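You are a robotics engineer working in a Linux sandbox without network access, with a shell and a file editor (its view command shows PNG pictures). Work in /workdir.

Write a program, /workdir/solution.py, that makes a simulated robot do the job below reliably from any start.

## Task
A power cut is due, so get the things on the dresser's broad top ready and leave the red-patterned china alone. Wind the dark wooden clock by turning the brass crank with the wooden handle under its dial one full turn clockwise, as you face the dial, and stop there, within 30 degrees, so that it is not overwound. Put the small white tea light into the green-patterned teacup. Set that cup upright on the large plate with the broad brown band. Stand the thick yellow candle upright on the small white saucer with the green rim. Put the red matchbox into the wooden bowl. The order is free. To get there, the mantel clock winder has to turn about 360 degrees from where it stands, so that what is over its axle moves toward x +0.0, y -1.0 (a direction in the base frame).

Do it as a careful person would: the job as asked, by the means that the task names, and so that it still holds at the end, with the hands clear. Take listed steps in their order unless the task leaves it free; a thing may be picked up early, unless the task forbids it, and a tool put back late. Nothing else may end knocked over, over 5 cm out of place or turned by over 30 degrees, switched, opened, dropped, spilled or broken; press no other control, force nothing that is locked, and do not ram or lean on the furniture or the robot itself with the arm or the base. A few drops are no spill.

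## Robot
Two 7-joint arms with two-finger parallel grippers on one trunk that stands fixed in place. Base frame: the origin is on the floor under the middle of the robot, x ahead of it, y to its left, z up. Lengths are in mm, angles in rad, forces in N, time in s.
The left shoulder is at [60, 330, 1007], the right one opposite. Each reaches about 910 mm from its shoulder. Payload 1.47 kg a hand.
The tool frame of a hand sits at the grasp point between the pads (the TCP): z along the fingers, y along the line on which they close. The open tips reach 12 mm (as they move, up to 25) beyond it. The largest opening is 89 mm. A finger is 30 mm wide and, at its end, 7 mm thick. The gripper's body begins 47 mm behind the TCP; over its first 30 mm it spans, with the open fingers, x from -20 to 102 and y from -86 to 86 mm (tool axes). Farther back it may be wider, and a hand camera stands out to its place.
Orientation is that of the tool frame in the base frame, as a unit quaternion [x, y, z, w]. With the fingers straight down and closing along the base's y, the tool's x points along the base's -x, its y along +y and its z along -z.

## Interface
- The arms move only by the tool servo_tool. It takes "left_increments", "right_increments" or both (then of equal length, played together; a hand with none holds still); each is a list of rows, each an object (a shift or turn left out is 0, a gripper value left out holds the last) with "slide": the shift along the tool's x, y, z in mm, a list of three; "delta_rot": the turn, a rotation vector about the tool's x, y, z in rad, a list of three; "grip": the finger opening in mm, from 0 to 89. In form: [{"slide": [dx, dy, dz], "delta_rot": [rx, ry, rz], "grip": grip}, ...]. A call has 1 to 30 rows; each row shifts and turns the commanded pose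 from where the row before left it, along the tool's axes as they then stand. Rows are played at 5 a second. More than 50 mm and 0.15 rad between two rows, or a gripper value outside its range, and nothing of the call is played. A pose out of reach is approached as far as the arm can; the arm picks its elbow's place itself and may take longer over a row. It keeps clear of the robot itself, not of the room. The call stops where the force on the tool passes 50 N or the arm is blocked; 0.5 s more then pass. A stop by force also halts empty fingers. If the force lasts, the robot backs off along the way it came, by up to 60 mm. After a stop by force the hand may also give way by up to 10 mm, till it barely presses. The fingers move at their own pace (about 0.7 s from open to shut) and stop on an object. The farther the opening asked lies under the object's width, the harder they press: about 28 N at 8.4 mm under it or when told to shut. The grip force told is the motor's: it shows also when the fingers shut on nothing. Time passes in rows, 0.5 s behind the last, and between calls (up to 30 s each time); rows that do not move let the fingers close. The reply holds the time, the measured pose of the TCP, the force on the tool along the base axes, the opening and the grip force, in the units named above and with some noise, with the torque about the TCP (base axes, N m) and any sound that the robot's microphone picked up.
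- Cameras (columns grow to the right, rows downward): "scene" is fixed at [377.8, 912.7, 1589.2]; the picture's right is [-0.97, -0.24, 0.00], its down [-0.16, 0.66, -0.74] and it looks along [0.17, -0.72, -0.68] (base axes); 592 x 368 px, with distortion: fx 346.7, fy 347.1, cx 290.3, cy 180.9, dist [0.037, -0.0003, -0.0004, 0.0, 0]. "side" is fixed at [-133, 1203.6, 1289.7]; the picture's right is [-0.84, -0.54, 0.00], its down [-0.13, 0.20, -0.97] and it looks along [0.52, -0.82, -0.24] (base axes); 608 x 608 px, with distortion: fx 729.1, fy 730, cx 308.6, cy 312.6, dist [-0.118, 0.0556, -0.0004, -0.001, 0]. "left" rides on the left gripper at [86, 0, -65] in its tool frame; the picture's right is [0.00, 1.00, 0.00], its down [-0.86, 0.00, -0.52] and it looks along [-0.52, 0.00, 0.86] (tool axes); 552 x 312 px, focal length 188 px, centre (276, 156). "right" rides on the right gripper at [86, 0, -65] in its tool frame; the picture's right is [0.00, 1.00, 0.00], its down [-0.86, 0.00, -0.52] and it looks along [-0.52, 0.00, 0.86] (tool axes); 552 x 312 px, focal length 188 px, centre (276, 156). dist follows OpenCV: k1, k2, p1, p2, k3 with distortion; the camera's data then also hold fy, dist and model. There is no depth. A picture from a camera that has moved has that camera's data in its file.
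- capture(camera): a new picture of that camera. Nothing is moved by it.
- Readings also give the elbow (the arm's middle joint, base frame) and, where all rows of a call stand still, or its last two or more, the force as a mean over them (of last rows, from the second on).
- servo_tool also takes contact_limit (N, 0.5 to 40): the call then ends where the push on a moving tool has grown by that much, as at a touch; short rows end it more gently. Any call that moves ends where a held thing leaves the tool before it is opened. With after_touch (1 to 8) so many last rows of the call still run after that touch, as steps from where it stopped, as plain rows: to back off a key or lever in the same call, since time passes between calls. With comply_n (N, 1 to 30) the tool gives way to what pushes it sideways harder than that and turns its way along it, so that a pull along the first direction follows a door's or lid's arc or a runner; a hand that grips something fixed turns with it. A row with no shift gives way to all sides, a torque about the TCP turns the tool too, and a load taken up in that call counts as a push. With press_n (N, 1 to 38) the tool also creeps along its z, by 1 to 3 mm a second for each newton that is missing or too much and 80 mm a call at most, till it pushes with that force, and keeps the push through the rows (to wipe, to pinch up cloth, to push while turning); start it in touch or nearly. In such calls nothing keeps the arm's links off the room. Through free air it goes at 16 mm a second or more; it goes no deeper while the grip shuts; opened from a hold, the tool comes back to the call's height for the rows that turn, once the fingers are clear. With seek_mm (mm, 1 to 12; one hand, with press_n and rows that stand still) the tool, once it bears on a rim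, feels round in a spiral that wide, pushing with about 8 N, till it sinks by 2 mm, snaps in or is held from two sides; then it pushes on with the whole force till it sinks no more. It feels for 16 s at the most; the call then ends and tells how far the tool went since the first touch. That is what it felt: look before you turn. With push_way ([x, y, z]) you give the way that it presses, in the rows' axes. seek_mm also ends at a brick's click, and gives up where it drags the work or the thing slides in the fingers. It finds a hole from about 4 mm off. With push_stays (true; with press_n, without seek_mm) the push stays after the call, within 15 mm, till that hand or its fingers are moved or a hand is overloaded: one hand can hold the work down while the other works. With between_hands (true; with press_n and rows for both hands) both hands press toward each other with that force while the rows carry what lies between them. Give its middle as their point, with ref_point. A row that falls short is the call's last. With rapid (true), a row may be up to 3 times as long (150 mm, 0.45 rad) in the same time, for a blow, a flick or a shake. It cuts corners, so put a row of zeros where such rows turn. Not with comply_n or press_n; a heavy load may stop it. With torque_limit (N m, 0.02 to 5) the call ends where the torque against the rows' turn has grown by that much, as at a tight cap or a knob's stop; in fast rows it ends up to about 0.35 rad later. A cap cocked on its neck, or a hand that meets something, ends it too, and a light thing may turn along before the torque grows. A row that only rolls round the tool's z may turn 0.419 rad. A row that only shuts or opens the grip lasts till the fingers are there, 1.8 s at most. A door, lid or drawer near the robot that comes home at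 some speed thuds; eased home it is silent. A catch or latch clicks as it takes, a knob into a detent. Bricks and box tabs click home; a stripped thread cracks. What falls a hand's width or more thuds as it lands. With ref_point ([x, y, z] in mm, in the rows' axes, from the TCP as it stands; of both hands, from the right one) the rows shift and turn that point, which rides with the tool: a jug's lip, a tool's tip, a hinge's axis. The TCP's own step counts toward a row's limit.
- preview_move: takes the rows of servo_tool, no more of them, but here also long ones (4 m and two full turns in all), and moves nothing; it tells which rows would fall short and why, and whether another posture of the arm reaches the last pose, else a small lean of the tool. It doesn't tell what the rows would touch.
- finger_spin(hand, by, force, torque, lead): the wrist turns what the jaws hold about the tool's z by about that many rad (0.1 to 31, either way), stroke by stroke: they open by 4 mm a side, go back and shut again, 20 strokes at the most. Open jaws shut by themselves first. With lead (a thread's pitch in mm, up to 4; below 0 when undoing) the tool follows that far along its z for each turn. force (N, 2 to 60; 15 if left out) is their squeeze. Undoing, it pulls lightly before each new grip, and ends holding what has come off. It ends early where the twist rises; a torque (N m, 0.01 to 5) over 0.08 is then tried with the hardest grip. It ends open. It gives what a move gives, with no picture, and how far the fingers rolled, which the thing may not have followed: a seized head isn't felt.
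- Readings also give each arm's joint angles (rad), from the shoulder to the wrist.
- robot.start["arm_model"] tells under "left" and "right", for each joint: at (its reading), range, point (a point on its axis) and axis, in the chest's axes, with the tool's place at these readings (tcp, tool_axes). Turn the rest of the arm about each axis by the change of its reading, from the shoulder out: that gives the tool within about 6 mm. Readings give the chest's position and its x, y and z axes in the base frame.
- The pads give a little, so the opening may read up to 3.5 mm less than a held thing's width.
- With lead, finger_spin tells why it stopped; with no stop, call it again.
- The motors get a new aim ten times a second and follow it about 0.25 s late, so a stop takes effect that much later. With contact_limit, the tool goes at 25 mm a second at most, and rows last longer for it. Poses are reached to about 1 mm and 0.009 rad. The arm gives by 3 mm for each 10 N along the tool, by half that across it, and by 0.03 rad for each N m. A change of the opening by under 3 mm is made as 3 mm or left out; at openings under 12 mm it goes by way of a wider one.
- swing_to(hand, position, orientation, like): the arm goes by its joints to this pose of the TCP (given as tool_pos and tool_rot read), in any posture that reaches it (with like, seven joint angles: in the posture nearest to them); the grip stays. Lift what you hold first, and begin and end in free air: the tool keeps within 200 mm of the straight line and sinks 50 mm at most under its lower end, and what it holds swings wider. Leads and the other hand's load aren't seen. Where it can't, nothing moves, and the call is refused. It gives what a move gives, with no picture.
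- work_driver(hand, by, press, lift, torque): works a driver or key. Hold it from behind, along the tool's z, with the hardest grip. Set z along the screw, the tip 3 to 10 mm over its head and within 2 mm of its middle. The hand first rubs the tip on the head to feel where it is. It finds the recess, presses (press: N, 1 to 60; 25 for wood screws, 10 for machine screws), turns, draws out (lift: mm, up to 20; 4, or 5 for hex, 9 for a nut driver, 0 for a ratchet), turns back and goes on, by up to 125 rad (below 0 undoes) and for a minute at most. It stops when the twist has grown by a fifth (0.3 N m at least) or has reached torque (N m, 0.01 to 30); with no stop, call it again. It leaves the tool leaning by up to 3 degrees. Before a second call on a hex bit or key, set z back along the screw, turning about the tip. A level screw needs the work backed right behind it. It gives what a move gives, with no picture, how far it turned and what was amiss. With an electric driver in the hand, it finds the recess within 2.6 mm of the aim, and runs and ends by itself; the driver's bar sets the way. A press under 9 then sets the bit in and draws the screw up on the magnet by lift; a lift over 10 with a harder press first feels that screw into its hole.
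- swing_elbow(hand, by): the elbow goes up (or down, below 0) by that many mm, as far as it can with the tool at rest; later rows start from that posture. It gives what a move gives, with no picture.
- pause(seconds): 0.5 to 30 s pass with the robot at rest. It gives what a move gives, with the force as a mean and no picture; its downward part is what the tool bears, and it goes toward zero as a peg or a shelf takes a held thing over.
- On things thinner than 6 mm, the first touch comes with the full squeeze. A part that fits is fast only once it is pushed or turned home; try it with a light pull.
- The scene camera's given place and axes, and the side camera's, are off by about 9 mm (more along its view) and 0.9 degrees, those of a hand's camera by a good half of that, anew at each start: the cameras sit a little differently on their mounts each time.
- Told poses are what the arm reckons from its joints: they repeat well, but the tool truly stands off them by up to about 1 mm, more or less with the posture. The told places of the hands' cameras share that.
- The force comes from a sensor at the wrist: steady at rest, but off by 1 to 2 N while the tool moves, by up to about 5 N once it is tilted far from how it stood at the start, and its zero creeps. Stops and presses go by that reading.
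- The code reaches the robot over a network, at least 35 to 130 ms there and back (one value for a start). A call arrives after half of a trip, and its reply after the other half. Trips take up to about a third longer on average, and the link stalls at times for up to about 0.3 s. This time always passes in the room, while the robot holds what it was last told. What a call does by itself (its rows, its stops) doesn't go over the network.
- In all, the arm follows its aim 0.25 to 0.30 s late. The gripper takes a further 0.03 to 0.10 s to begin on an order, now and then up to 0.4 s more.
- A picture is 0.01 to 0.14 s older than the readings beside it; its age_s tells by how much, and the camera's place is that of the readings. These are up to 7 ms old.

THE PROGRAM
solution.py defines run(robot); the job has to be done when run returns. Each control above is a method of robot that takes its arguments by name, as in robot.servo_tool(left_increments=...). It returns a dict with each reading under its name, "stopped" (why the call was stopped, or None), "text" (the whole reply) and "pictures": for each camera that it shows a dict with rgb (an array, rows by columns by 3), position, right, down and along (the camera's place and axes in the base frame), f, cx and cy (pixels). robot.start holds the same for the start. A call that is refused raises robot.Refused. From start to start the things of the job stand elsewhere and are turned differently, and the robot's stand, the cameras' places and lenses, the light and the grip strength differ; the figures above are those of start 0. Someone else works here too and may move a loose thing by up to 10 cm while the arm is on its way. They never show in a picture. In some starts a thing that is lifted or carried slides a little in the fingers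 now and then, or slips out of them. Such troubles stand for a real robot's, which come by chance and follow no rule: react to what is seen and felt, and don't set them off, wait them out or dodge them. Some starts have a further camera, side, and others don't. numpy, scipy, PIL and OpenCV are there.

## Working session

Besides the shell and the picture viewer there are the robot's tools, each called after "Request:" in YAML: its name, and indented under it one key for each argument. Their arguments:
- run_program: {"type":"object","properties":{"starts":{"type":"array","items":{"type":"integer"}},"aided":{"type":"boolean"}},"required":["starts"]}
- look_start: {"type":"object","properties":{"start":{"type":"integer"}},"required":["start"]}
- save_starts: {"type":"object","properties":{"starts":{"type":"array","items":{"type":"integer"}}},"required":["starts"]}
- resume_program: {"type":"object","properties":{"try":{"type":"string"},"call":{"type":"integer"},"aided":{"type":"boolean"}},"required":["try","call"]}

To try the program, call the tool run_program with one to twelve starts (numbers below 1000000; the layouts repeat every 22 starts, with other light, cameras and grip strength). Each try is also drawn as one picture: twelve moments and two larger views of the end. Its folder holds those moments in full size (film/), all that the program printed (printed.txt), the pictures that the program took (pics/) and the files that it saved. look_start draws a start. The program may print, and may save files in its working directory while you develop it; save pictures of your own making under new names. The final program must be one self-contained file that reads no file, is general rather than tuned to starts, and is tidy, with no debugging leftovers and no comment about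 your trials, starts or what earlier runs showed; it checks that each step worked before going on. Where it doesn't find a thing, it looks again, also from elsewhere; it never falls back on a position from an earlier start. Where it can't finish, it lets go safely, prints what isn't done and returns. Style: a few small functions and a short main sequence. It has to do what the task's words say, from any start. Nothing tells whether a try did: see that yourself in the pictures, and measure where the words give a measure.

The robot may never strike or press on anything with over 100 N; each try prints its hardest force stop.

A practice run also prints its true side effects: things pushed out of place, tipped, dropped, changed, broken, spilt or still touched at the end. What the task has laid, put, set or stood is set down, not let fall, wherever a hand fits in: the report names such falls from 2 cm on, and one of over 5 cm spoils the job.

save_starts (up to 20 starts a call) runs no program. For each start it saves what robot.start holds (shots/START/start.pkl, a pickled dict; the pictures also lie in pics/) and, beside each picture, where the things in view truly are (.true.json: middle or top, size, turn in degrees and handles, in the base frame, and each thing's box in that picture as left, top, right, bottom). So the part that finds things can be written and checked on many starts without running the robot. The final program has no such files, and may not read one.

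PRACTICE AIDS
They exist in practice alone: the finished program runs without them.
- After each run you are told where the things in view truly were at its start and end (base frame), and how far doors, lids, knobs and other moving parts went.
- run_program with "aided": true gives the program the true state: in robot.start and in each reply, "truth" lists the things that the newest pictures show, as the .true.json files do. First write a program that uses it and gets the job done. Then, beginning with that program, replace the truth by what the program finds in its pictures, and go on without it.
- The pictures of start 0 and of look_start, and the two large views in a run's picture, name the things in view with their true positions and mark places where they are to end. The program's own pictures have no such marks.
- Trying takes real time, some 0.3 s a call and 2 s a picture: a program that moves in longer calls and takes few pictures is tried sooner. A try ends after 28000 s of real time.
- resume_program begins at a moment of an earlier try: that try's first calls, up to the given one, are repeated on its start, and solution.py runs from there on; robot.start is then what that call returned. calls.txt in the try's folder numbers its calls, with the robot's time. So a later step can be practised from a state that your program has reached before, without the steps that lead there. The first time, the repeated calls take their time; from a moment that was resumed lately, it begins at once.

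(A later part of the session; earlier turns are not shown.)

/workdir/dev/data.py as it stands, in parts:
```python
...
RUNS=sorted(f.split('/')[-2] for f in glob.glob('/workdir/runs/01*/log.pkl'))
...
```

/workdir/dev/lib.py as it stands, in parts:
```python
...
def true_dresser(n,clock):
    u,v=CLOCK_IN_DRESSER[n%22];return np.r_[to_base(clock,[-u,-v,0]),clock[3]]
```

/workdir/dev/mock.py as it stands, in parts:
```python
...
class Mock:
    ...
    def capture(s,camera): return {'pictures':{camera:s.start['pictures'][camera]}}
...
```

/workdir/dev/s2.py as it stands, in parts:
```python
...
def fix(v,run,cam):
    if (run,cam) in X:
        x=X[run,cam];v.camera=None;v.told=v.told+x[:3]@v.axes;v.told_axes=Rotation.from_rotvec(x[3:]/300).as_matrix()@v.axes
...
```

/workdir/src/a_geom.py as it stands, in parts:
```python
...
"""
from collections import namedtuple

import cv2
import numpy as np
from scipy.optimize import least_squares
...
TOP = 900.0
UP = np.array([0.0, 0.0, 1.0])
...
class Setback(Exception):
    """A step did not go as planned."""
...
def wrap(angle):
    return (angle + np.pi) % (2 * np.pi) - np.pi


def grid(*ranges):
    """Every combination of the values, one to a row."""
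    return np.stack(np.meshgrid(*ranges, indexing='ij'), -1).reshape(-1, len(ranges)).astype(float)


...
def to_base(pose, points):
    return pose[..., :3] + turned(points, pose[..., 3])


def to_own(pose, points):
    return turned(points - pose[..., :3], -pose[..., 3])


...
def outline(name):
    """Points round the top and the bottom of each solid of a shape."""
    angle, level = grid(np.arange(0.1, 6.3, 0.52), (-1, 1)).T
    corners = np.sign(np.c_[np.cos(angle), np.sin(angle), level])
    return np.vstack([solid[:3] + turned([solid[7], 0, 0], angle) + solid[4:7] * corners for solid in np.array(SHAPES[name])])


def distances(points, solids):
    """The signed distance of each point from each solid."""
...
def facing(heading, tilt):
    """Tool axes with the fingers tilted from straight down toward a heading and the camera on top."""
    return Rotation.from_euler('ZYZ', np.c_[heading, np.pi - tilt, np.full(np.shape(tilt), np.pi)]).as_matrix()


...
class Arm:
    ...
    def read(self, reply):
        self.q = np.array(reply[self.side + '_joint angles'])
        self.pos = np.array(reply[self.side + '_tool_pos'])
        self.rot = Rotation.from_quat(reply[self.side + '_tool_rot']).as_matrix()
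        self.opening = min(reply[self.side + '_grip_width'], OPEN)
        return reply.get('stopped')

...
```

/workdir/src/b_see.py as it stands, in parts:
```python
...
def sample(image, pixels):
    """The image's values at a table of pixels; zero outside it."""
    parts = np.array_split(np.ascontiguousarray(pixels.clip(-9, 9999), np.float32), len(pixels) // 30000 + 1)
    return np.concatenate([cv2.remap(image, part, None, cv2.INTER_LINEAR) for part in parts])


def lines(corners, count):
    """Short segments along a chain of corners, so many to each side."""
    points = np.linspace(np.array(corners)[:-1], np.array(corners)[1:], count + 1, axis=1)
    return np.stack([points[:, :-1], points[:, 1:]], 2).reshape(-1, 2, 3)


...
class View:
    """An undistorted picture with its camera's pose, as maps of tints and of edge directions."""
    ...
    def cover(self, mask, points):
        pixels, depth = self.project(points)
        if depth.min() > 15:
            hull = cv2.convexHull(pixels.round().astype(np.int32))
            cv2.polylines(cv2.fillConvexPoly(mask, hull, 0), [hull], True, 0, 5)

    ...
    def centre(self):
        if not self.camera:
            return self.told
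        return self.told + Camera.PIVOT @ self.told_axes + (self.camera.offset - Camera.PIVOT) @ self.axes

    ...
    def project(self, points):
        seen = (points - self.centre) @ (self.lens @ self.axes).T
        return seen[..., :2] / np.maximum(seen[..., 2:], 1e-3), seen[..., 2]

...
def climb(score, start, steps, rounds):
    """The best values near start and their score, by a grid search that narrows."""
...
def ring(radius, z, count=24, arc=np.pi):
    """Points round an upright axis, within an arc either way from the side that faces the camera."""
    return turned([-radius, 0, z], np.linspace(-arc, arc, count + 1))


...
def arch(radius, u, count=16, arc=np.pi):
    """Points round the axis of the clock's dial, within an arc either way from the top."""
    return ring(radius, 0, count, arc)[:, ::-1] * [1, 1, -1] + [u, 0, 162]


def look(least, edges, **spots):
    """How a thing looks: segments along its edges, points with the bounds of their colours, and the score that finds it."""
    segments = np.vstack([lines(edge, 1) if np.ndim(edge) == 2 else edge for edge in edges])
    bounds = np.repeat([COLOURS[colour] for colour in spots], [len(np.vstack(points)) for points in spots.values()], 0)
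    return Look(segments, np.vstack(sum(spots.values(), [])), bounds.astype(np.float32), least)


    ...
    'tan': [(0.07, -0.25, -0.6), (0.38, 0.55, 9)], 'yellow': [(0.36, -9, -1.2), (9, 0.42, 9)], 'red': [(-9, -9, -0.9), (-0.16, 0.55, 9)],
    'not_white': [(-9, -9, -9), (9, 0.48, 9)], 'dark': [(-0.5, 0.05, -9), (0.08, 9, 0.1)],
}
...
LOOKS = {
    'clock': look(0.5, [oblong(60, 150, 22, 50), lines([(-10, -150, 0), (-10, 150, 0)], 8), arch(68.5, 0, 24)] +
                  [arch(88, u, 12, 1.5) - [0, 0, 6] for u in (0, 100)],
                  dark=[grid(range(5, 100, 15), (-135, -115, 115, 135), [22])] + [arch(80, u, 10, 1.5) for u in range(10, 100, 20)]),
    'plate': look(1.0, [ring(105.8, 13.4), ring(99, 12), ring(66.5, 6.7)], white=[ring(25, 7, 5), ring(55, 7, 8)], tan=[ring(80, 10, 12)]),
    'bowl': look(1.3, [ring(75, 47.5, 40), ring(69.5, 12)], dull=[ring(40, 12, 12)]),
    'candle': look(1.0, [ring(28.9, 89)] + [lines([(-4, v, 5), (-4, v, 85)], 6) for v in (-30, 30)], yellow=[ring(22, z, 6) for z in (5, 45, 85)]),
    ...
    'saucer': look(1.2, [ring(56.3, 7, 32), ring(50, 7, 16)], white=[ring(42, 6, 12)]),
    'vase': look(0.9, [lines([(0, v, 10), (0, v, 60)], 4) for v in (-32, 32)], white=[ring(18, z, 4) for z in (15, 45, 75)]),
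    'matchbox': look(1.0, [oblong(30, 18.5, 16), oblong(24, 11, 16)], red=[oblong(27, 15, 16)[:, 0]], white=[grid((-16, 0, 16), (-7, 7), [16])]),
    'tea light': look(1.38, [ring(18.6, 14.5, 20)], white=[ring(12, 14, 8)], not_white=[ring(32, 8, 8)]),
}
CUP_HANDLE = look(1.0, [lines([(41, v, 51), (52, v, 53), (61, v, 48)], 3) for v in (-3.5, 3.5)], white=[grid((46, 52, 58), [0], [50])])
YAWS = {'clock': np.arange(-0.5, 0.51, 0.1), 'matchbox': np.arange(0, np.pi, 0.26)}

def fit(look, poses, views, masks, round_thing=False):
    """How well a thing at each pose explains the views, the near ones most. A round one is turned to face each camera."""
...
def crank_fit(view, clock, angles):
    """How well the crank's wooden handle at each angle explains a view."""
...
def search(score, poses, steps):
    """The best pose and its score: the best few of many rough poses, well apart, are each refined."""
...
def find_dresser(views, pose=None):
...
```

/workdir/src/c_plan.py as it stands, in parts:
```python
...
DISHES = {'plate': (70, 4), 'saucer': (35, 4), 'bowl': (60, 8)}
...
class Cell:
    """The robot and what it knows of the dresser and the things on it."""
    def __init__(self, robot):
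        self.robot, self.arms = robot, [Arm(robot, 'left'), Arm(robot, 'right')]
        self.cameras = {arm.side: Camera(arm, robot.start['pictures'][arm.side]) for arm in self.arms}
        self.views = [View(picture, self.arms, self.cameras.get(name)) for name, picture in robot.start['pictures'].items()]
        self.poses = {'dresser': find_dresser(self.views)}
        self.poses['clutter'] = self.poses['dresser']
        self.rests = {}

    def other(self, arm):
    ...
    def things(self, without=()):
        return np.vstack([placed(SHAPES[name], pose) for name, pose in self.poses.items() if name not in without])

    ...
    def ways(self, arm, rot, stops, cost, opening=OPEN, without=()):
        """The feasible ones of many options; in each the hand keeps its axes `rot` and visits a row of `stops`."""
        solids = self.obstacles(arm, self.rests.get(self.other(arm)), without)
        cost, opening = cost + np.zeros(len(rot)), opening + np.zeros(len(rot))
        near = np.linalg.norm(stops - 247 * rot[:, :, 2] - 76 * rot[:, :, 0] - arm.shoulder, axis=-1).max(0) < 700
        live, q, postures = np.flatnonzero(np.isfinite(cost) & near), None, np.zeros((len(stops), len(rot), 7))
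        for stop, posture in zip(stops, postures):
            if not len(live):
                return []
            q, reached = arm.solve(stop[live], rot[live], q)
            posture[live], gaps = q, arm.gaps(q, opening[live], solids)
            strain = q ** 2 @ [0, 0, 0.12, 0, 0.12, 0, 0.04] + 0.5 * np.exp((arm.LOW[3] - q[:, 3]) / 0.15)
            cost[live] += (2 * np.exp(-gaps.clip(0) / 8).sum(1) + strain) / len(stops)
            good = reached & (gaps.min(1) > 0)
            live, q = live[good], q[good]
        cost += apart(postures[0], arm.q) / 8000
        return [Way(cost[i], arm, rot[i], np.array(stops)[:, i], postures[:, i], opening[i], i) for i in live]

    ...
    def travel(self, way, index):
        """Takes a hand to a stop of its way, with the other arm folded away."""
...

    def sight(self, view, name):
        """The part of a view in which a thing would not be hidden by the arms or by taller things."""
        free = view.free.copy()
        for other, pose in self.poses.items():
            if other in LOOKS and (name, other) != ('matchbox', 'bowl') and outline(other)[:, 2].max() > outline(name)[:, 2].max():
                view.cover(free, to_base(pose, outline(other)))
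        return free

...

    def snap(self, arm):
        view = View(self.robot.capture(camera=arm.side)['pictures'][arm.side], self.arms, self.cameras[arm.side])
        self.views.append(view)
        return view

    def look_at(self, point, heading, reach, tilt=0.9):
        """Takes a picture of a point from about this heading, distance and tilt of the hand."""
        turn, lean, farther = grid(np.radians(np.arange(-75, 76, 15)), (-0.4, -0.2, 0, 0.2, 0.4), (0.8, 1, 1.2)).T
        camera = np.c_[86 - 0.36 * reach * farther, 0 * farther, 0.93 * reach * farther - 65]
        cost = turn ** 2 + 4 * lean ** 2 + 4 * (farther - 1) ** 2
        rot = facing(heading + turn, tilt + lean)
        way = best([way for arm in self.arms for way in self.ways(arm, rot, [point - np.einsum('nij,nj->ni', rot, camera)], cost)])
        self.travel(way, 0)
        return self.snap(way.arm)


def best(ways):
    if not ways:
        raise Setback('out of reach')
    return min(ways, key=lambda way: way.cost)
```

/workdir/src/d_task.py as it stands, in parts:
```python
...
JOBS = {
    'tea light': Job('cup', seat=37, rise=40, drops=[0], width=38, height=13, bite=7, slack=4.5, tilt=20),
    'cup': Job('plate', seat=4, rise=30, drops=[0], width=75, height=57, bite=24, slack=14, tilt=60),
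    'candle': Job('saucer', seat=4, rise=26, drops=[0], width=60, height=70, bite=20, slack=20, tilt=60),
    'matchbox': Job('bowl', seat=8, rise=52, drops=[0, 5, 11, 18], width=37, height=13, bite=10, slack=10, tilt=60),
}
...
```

View /tmp/a.png

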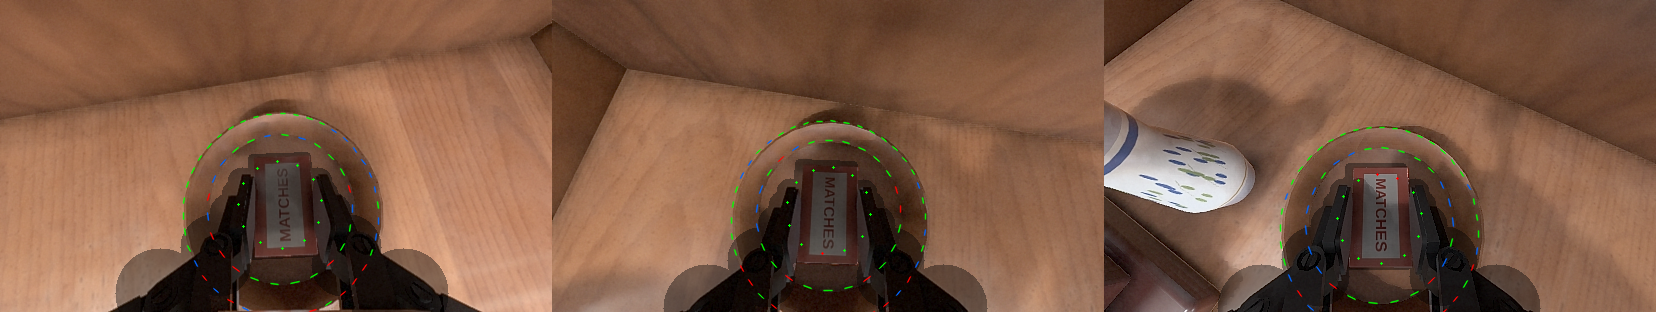

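```bash
cd /workdir; python - <<'E'
s=open('src/b_see.py').read()
s=s.replace("dull=[ring(40, 12, 12)]","dull=[ring(64, 30, 16)]")
s=s.replace("""YAWS = {""","""CLOCK_FACE = look(1.2, [arch(68.5, 0, 32), lines([(60, -150, 22), (-10, -150, 22), (-10, 150, 22), (60, 150, 22)], 5),
                        lines([(-10, -150, 0), (-10, 150, 0)], 8)], white=[arch(30, 0, 8), arch(55, 0, 12)], dull=[arch(79, 0, 12)])
IN_CUP = look(1.45, [ring(18.6, 19.5, 20)], white=[ring(12, 19, 8)])
YAWS = {""")
open('src/b_see.py','w').write(s)

s=open('src/c_plan.py').read()
a=s.index("    def sight");b=s.index("def best(")
s=s[:a]+'''    def snap(self, arm):
        return View(self.robot.capture(camera=arm.side)['pictures'][arm.side], self.arms, self.cameras[arm.side])

    def look_at(self, point, turn, reach, tilt=0.9):
        """Takes a picture of a point from about this distance, turn from the front and tilt of the hand."""
        carrier = self.carrier()
        swing, lean, farther = grid(np.radians(np.arange(-75, 76, 15)), [0] if carrier else (-0.4, -0.2, 0, 0.2, 0.4), (0.8, 1, 1.2)).T
        camera = np.c_[86 - 0.36 * reach * farther, 0 * farther, 0.93 * reach * farther - 65]
        rot = facing(self.poses['dresser'][3] + turn + swing, (carrier.cargo.hold[0] if carrier else tilt) + lean)
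        pos = point - np.einsum('nij,nj->ni', rot, camera)
        cost = swing ** 2 + 4 * lean ** 2 + 4 * (farther - 1) ** 2
        if carrier:
            cost[distances(pos, self.things([carrier.cargo.name])).min(1) < 95] = np.inf
        way = best([way for arm in ([carrier] if carrier else self.arms) for way in self.ways(arm, rot, [pos], cost)])
        self.travel(way, 0)
        return self.snap(way.arm)

    def looks(self, spots, tilt=0.9):
        """Yields pictures of each (point, distance), first from the front and then from either side."""
        for turn in (0, 0.6, -0.6):
            for point, reach in spots:
                with suppress(Setback):
                    yield self.look_at(point, turn, reach, tilt)

    def overviews(self):
        return [(to_base(self.poses['dresser'], [220, v, 0]), 460) for v in (320, 0, -320)]

    def sight(self, view, name):
        """The part of a view in which a thing would not be hidden by the arms or by taller things."""
        free = view.free.copy()
        for other, pose in self.poses.items():
            if other in LOOKS and (name, other) != ('matchbox', 'bowl') and outline(other)[:, 2].max() > outline(name)[:, 2].max():
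                view.cover(free, to_base(pose, outline(other)))
        return free

    def hidden(self, view, name):
        edges = to_base(self.poses[name], LOOKS[name].segments[:, 0])
        return sample(self.sight(view, name), view.project(edges[None])[0]).mean() < 0.3

    def seated(self, name, poses):
        """The poses at the height of what lies under them."""
        poses = np.array(poses)
        poses[..., 2] = TOP
        for dish, (radius, floor) in DISHES.items():
            if dish in self.poses and name in JOBS:
                poses[..., 2] += floor * (np.linalg.norm((poses - self.poses[dish])[..., :2], axis=-1) < radius)
        return poses

    def scorer(self, name, views, look=None):
        """Scores poses of a thing by the views. The clock is expected to face the front."""
        masks, front = [self.sight(view, name) for view in views], self.poses['dresser'][3]
        return lambda poses: (fit(look or LOOKS[name], self.seated(name, poses), views, masks, name not in YAWS)
                              - (name == 'clock') * abs(poses[:, 3] - front))

    def locate(self, name, views, reach=None, look=None):
        """The pose that best explains the views and its score, within reach of the last one or else anywhere."""
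        dresser = self.poses['dresser']
        step = np.clip((min(view.centre[2] for view in views) - TOP) / 60, 3, 7) * (2 if name == 'clock' else 1)
        places = to_base(dresser, grid(np.arange(0, 530, step), np.arange(-500, 500, step), [0]))
        if name == 'vase':
            places = places[distances(places + 20 * UP, self.things([name, 'clutter'])).min(1) > 12]
        if reach:
            away = np.linalg.norm((places - self.poses[name][:3])[:, :2], axis=1)
            places = places[away < away.min() + reach]
        yaws = dresser[3] + YAWS.get(name, np.zeros(1))
        poses = np.c_[np.repeat(places, len(yaws), 0), np.tile(yaws, len(places))]
        pose, score = search(self.scorer(name, views, look), poses, (step, step, 0, np.ptp(yaws[:2])))
        return self.seated(name, pose), score

    def cup_yaw(self, foot, views):
        """Where the handle of a cup at this place points; unless the views are clear, where it pointed before."""
        turns, before = np.arange(-np.pi, np.pi, 0.04), self.poses['cup'][3]
        masks = [self.sight(view, 'cup') for view in views]
        for view, mask in zip(views, masks):
            view.cover(mask, foot + ring(38, 56))
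        scores = fit(CUP_HANDLE, np.r_[foot, before] + np.outer(turns, [0, 0, 0, 1]), views, masks)
        scores -= (len(views) == 1) * np.minimum(abs(turns), 0.5)
        return before + turns[scores.argmax()] * (scores.max() > CUP_HANDLE.least)

    def find(self, name, views, reach=None, look=None):
        """Notes where the views show a thing; tells whether they do."""
        pose, score = self.locate(name, views, reach, look)
        if score < (look or LOOKS[name]).least:
            return False
        before = self.poses[name][3]
        pose[3] = self.cup_yaw(pose[:3], views) if name == 'cup' else before + (name in YAWS) * wrap(2 * (pose[3] - before)) / 2
        self.poses[name] = pose
        return True

    def seek(self, name):
        """Looks for a thing from one place after another, first where it seemed to be, keeping high over the dresser."""
        self.poses['clutter'] = self.poses['dresser'] - [0, 0, 140, 0]
        found = any(self.find(name, [view]) for view in self.looks([(self.poses[name][:3], 300)] + self.overviews()))
        del self.poses['clutter']
        if not found:
            raise Setback(f'the {name} is not to be seen')

    def update(self, name, view):
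        """Finds a thing again in a view, or else from elsewhere; tells whether it stayed where it was thought to be."""
        before = self.poses[name]
        if not self.find(name, [view], 120):
            self.seek(name)
            return False
        return np.linalg.norm((self.poses[name] - before)[:2]) < 7 and abs(wrap(self.poses[name][3] - before[3])) < 0.15

    def calibrate(self, views):
        """Tilts the hand cameras so that all views agree on where the things stand."""
        names, sightings = [name for name in LOOKS if name not in ('clock', 'vase')], []
        for index, name in enumerate(names):
            middle = LOOKS[name].segments[0, 0, 2] * UP
            for view in views:
                pose, score = climb(self.scorer(name, [view]), self.poses[name], (5, 5, 0, 0), 5)
                if score > 1.3:
                    sightings.append((view, index, self.poses[name][:3] + middle, view.project(pose[:3] + middle)[0]))

        def errors(values):
            for camera, tilt in zip(self.cameras.values(), values[:6].reshape(2, 3)):
                camera.tilt = Rotation.from_rotvec(0.006 * tilt).as_matrix()
            shifts = np.c_[20 * values[6:].reshape(-1, 2), np.zeros(len(names))]
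            return np.concatenate([values] + [(view.project(point + shifts[index])[0] - pixel) / 0.4 for view, index, point, pixel in sightings])
        errors(least_squares(errors, np.zeros(6 + 2 * len(names)), loss='soft_l1').x)

    def clock_views(self):
        return self.looks([(to_base(self.poses['clock'], [-20, 0, 100]), 280)], 1.35)

    def read_crank(self, expected):
        """Looks at the clock from the front; gives the angle of its crank, within half a turn of the expected one."""
        angles = expected + np.arange(-np.pi, np.pi, 0.02)
        for view in self.clock_views():
            if self.find('clock', [view], 120, CLOCK_FACE):
                self.poses['crank'] = self.poses['clock']
                scores = crank_fit(view, self.poses['clock'], angles)
                if scores.max() > 1.2:
                    return angles[scores.argmax()]
        raise Setback('the crank is not to be seen')

    def survey(self):
        """Finds the things from above, keeping high over the dresser until they are known."""
        views = list(islice(self.looks(self.overviews()), 3))
        if not views:
            raise Setback('the dresser is out of reach')
        for name in LOOKS:
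            self.poses[name] = self.locate(name, views)[0]
        self.poses['crank'] = self.poses['clock']
        views += islice(self.clock_views(), 1)
        self.calibrate(views + [view for view in self.first_views if view.camera])
        self.poses['dresser'] = find_dresser(views, self.poses['dresser'])
        missing = [name for name in LOOKS if not (self.find(name, views, 25) or self.find(name, views))]
        del self.poses['clutter']
        for name in missing:
            with suppress(Setback):
                self.seek(name)


'''+s[b:]
s=s.replace("self.views = [View","self.first_views = [View").replace("find_dresser(self.views)","find_dresser(self.first_views)")
s=s.replace("        self.rests = {}\n","        self.rests, self.shunned = {}, []\n")
s=s.replace("""        near = np.linalg.norm(stops""","""        for axes in self.shunned:
            cost += 8 * (np.einsum('nij,ij->n', rot, axes) > 2.85)
        near = np.linalg.norm(stops""")
open('src/c_plan.py','w').write(s)
s=open('src/a_geom.py').read()
s=s.replace("from collections import namedtuple\n","from collections import namedtuple\nfrom contextlib import suppress\nfrom itertools import islice\n")
open('src/a_geom.py','w').write(s)
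E
cd dev; cat > s6.py <<'E'
from s2 import *
import sys
E=[]
for run in RUNS[int(sys.argv[1])::2]:
    S=views(run,lambda s:s['own'] and s['i']<30)[:6];V=[s['v'] for s in S];T=S[-1]['T'];D=true_dresser(int(run[9:]),T['clock'])
    c=Cell.__new__(Cell);c.poses={'dresser':D+[5,5,0,.01]};c.poses['clutter']=D;t=time.time();out=[];c.cameras={};c.first_views=V[:2]
    for s in S:s['v'].camera=c.cameras.setdefault(s['cam'],s['v'].camera)
    c.looks=lambda sp,tilt=.9:iter(V[2:5] if tilt==.9 else V[5:]);c.seek=lambda n:print('seek',n)
    c.survey()
    for n in LOOKS:
        e=c.poses[n]-T[n];sc=c.scorer(n,V[2:])(c.poses[n][None])[0]
        out.append(f"{n[:4]} {np.linalg.norm(e[:2]):4.1f}"+(f"/{np.degrees(wrap(2*e[3])/2):3.0f}" if n in YAWS else f"/{np.degrees(wrap(e[3])):3.0f}" if n=='cup' else '')+f" {sc:.2f}")
    e=c.poses['dresser'];p,sc=c.locate('clock',V[5:],120,CLOCK_FACE)
    print(run[9:].rjust(2),'|'.join(out),round(time.time()-t),'dr',to_own(D,e[:3])[:2].round(),np.degrees(e[3]-D[3]).round(1),'face',to_own(T['clock'],p[:3])[:2].round(),np.degrees(p[3]-T['clock'][3]).round(),sc.round(2),np.degrees(c.read_crank(0)).round(),flush=True)
E
export OMP_NUM_THREADS=1 OPENBLAS_NUM_THREADS=1; python s6.py 0 > /tmp/o1 & python s6.py 1; wait; cat /tmp/o1
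```

```text
12 cloc  6.1/ -0 0.88|plat  1.5 1.64|bowl  1.5 1.43|cand  1.7 1.51|cup  1.9/-107 1.51|sauc  5.1 1.40|vase  2.7 1.49|matc  0.6/ -1 1.39|tea   2.5 1.68 13 dr [4. 4.] -0.4 face [-3. -3.] -0.0 1.61 -0.0
14 cloc  1.9/  0 1.11|plat  1.5 1.67|bowl  1.9 1.45|cand  0.7 1.63|cup  2.8/ -9 1.60|sauc  5.1 1.41|vase  3.5 1.63|matc  0.6/  1 1.24|tea   2.4 1.62 11 dr [ 6. -2.] 0.0 face [-3.  0.] -0.0 1.53 1.0
16 cloc  1.3/ -0 1.22|plat  2.0 1.69|bowl  2.2 1.46|cand  1.4 1.59|cup  2.2/ -9 1.57|sauc  4.0 1.45|vase  2.5 1.67|matc  1.8/  1 1.31|tea   1.0 1.65 13 dr [5. 2.] -0.2 face [-1.  1.] -0.0 1.62 -2.0
18 cloc  0.6/  1 1.06|plat  2.1 1.64|bowl  4.6 1.44|cand  4.1 1.52|cup  5.9/ -9 1.59|sauc  2.3 1.45|vase 10.0 1.62|matc  6.4/  1 1.10|tea   1.4 1.67 13 dr [ 8. -1.] -0.2 face [-0.  0.] -0.0 1.63 -2.0
20 cloc  1.8/  0 0.98|plat  2.1 1.67|bowl  7.0 1.39|cand  4.2 1.57|cup  4.6/ -9 1.57|sauc  2.0 1.39|vase  5.6 1.62|matc  5.5/ -0 1.30|tea   1.3 1.68 13 dr [8. 4.] -0.2 face [2. 0.] 2.0 1.51 3.0
 9 cloc  2.1/  1 0.97|plat  1.5 1.67|bowl  1.8 1.42|cand  0.4 1.59|cup  3.6/ -9 1.59|sauc  4.5 1.43|vase  4.4 1.33|matc  0.6/ -1 1.41|tea   2.1 1.68 12 dr [5. 1.] -0.1 face [-2. -0.] -0.0 1.6 -1.0
 0 cloc  1.5/ -0 1.09|plat  0.9 1.65|bowl  1.2 1.44|cand  0.6 1.56|cup  1.9/ -9 1.55|sauc  5.3 1.35|vase 253.4 1.29|matc  0.3/ -0 1.15|tea   1.6 1.65 13 dr [4. 3.] -0.2 face [-3. -1.] -0.0 1.56 -1.0
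13 cloc  2.1/ -0 1.00|plat  1.7 1.70|bowl  2.4 1.41|cand  3.1 1.57|cup  2.9/ -9 1.60|sauc  4.9 1.42|vase  3.0 1.65|matc  2.1/  1 1.42|tea   0.6 1.60 13 dr [ 4. -1.] -0.1 face [-4.  1.] -0.0 1.57 1.0
15 cloc  0.6/  0 0.97|plat  0.5 1.63|bowl  2.0 1.51|cand  0.3 1.55|cup  4.6/-112 1.53|sauc  8.0 1.34|vase  0.9 1.44|matc  1.2/ -0 1.40|tea   1.1 1.66 12 dr [ 4. -3.] 0.3 face [-1. -0.] 0.0 1.58 2.0
17 cloc  0.4/  0 0.98|plat  1.4 1.69|bowl  1.5 1.35|cand  0.4 1.60|cup  2.5/ -9 1.57|sauc  8.5 1.41|vase  5.2 1.64|matc  2.1/ -1 1.00|tea   3.4 1.65 13 dr [ 6. -2.] 0.1 face [-2. -1.] 0.0 1.55 -1.0
19 cloc  1.1/ -0 0.95|plat  1.3 1.69|bowl  1.9 1.46|cand  1.4 1.55|cup  4.3/ -9 1.60|sauc  6.3 1.43|vase  8.5 1.69|matc  1.4/ -0 1.51|tea   2.0 1.68 13 dr [ 6. -8.] -0.3 face [-2. -0.] -0.0 1.56 -2.0
 8 cloc  2.4/ -0 1.11|plat  0.8 1.67|bowl  0.9 1.43|cand  1.8 1.61|cup  2.4/-107 1.59|sauc  4.8 1.44|vase  3.7 1.63|matc  1.2/  0 1.38|tea   1.9 1.69 12 dr [5. 0.] -0.1 face [-2. -1.] -0.0 1.56 -0.0
```

```bash
cd /workdir/dev; cat > s11.py <<'E'
from s2 import *
out=[]
def crop(v,p,segs,R=85,size=280,z=40):
    px,d=v.project(p[:3]+[0,0,z]);k=size/(2*R*188/d);M=np.array([[k,0,size/2-k*px[0]],[0,k,size/2-k*px[1]]])
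    im=cv2.warpAffine(v.rgb.astype(np.uint8),M,(size,size),flags=cv2.INTER_CUBIC)
    for sg,col in segs:
        for a,b in v.project(sg)[0]@M[:,:2].T+M[:,2]:cv2.line(im,tuple(a.round().astype(int)),tuple(b.round().astype(int)),col,1,cv2.LINE_AA)
    return im
for run,ids in((12,None),(8,None),(13,[62]),(15,[45]),(15,[78]),(18,[38]),(14,[154]),(18,[84])):
    run='010_start%d'%run;S=views(run,lambda s:s['own'] and (s['i'] in ids if ids else 0<s['i']<27))[:3];V=[s['v'] for s in S];T=S[-1]['T']
    for s in S:fix(s['v'],run,s['cam'])
    c=Cell.__new__(Cell);c.poses={k:p for k,p in T.items() if k!='crank'};c.poses['dresser']=T['clock'];p=T['cup']
    M=[c.sight(v,'cup') for v in V]
    for v,m in zip(V,M):v.cover(m,p[:3]+ring(38,56))
    t=np.arange(-np.pi,np.pi,.04);sc=fit(CUP_HANDLE,p+np.outer(t,[0,0,0,1]),V,M);print(run,sc[abs(t)<.15].max().round(2),sc.max().round(2),np.degrees(t[sc.argmax()]).round())
    for v in V:out.append(crop(v,p,[(to_base(p,CUP_HANDLE.segments),(0,255,255)),(to_base(p+[0,0,0,t[sc.argmax()]],CUP_HANDLE.segments),(255,0,255))]))
cv2.imwrite('/tmp/a.png',np.vstack([np.hstack(out[i:i+6]) for i in (0,6)])[...,::-1])
E
python s11.py
```

```text
010_start12 1.34 1.34 1.0
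010_start8 1.31 1.31 1.0
010_start13 1.36 1.41 -159.0
010_start15 1.1 1.57 180.0
010_start15 1.34 1.57 88.0
010_start18 1.38 1.6 -173.0
010_start14 1.25 1.25 -1.0
010_start18 1.35 1.35 1.0
```

View /tmp/a.png

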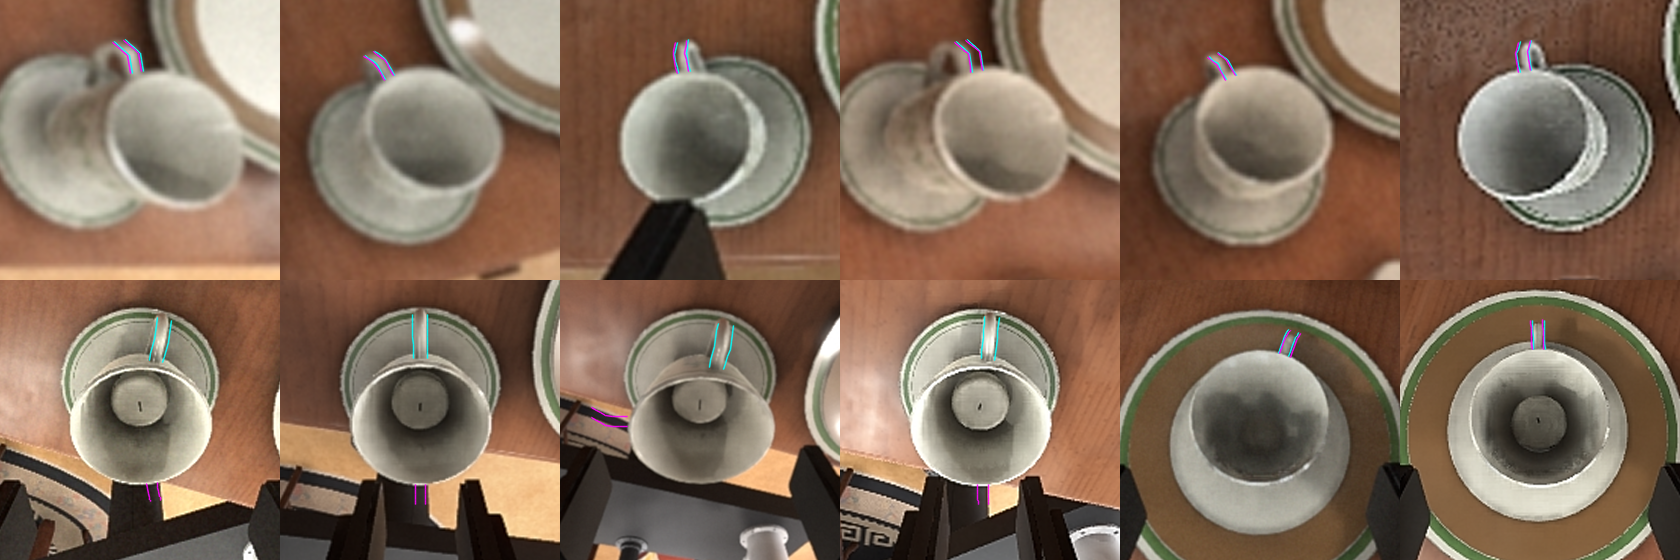

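```bash
cd /workdir; python - <<'E'
s=open('src/b_see.py').read()
s=s.replace("""CUP_HANDLE = look(1.0, [lines([(41, v, 51), (52, v, 53), (61, v, 48)], 3) for v in (-3.5, 3.5)], white=[grid((46, 52, 58), [0], [50])])""",
"""CUP_HANDLE = look(0.7, [lines([(41, v, 50), (52, v, 52), (60, v, 46)], 3) for v in (-3, 3)],
                  shiny=[[(44, 0, 50), (48, 0, 51), (52, 0, 50), (56, 0, 48), (59, 0, 44)]])""")
s=s.replace("""'not_white': [""","""'shiny': [(-0.1, 0.3, 0), (0.27, 9, 9)], 'not_white': [""")
import re
l=[x for x in s.split('\n') if x.startswith("    'vase': look")][0]
s=s.replace(l+'\n','').replace("not_white=[ring(32, 8, 8)]),\n","not_white=[ring(32, 8, 8)]),\n"+l.replace('0.9','1.25')+"\n")
open('src/b_see.py','w').write(s)
s=open('src/c_plan.py').read()
s=s.replace("if name not in ('clock', 'vase')]","if name not in ('clock', 'vase', 'saucer')]")
open('src/c_plan.py','w').write(s)
E
cd dev; export OMP_NUM_THREADS=1 OPENBLAS_NUM_THREADS=1; python s6.py 0 > /tmp/o1 & python s6.py 1 | cut -c1-175; wait; cat /tmp/o1 | cut -c1-175
```

```text
12 cloc  6.7/ -0 0.88|plat  0.4 1.64|bowl  1.4 1.43|cand  1.6 1.51|cup  1.9/ -4 1.50|sauc  5.3 1.40|matc  0.3/ -1 1.39|tea   2.1 1.69|vase  2.9 1.49 13 dr [4. 4.] -0.4 face [-
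14 cloc  1.7/ -0 1.11|plat  1.5 1.68|bowl  2.0 1.46|cand  0.8 1.63|cup  2.9/  1 1.60|sauc  5.8 1.40|matc  0.6/  1 1.24|tea   2.4 1.62|vase  3.3 1.64 12 dr [5. 0.] -0.1 face [-
16 cloc  1.2/ -0 1.22|plat  1.7 1.69|bowl  2.4 1.46|cand  1.0 1.59|cup  2.2/  1 1.57|sauc  4.2 1.45|matc  1.4/  1 1.31|tea   1.0 1.64|vase  2.6 1.67 13 dr [5. 3.] -0.2 face [-
18 cloc  0.9/  1 1.05|plat  2.3 1.64|bowl  6.2 1.44|cand  3.6 1.52|cup  5.9/  1 1.59|sauc  2.6 1.44|matc  7.1/  2 1.10|tea   1.2 1.67|vase 11.8 1.62 13 dr [ 8. -2.] -0.2 face 
20 cloc  2.7/  0 0.99|plat  0.9 1.67|bowl  5.5 1.40|cand  2.8 1.56|cup  4.0/  1 1.56|sauc  2.7 1.41|matc  3.3/  0 1.31|tea   0.7 1.67|vase  5.0 1.61 12 dr [7. 3.] -0.1 face [2
 9 cloc  2.3/  1 0.96|plat  1.9 1.67|bowl  2.8 1.42|cand  0.4 1.58|cup  3.9/  1 1.58|sauc  3.6 1.43|matc  1.2/ -1 1.42|tea   1.7 1.69|vase  4.5 1.33 12 dr [6. 0.] -0.1 face [-
 0 cloc  1.6/ -0 1.09|plat  0.6 1.65|bowl  1.8 1.44|cand  0.2 1.56|cup  2.6/ -1 1.55|sauc  4.4 1.35|matc  0.5/  1 1.15|tea   1.4 1.65|vase 251.7 1.29 14 dr [5. 3.] -0.2 face [
13 cloc  2.6/ -0 1.00|plat  1.6 1.70|bowl  2.3 1.41|cand  3.0 1.57|cup  3.0/  1 1.60|sauc  4.6 1.41|matc  1.8/  1 1.42|tea   0.6 1.60|vase  3.5 1.66 14 dr [5. 1.] -0.2 face [-
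15 cloc  0.6/ -0 0.96|plat  0.5 1.64|bowl  2.0 1.51|cand  0.1 1.55|cup  4.6/  3 1.52|sauc 11.6 1.33|matc  1.4/ -0 1.40|tea   0.8 1.66|vase  1.1 1.45 12 dr [ 4. -3.] 0.3 face [
17 cloc  0.3/  0 0.99|plat  0.9 1.69|bowl  1.9 1.36|cand  0.5 1.60|cup  2.6/ -4 1.56|sauc  8.2 1.41|matc  1.5/ -1 1.08|tea   3.1 1.65|vase  2.9 1.64 31 dr [ 7. -1.] 0.0 face [
19 cloc  1.0/ -0 0.95|plat  1.4 1.69|bowl  2.0 1.46|cand  1.0 1.55|cup  4.2/  3 1.60|sauc  5.0 1.40|matc  1.2/  1 1.51|tea   2.1 1.68|vase  8.0 1.69 12 dr [ 7. -7.] -0.4 face 
 8 cloc  2.5/ -0 1.11|plat  1.1 1.66|bowl  1.3 1.43|cand  1.9 1.61|cup  2.4/ -1 1.59|sauc  3.7 1.39|matc  1.1/  1 1.37|tea   1.9 1.69|vase  3.6 1.63 12 dr [5. 0.] -0.1 face [-
```

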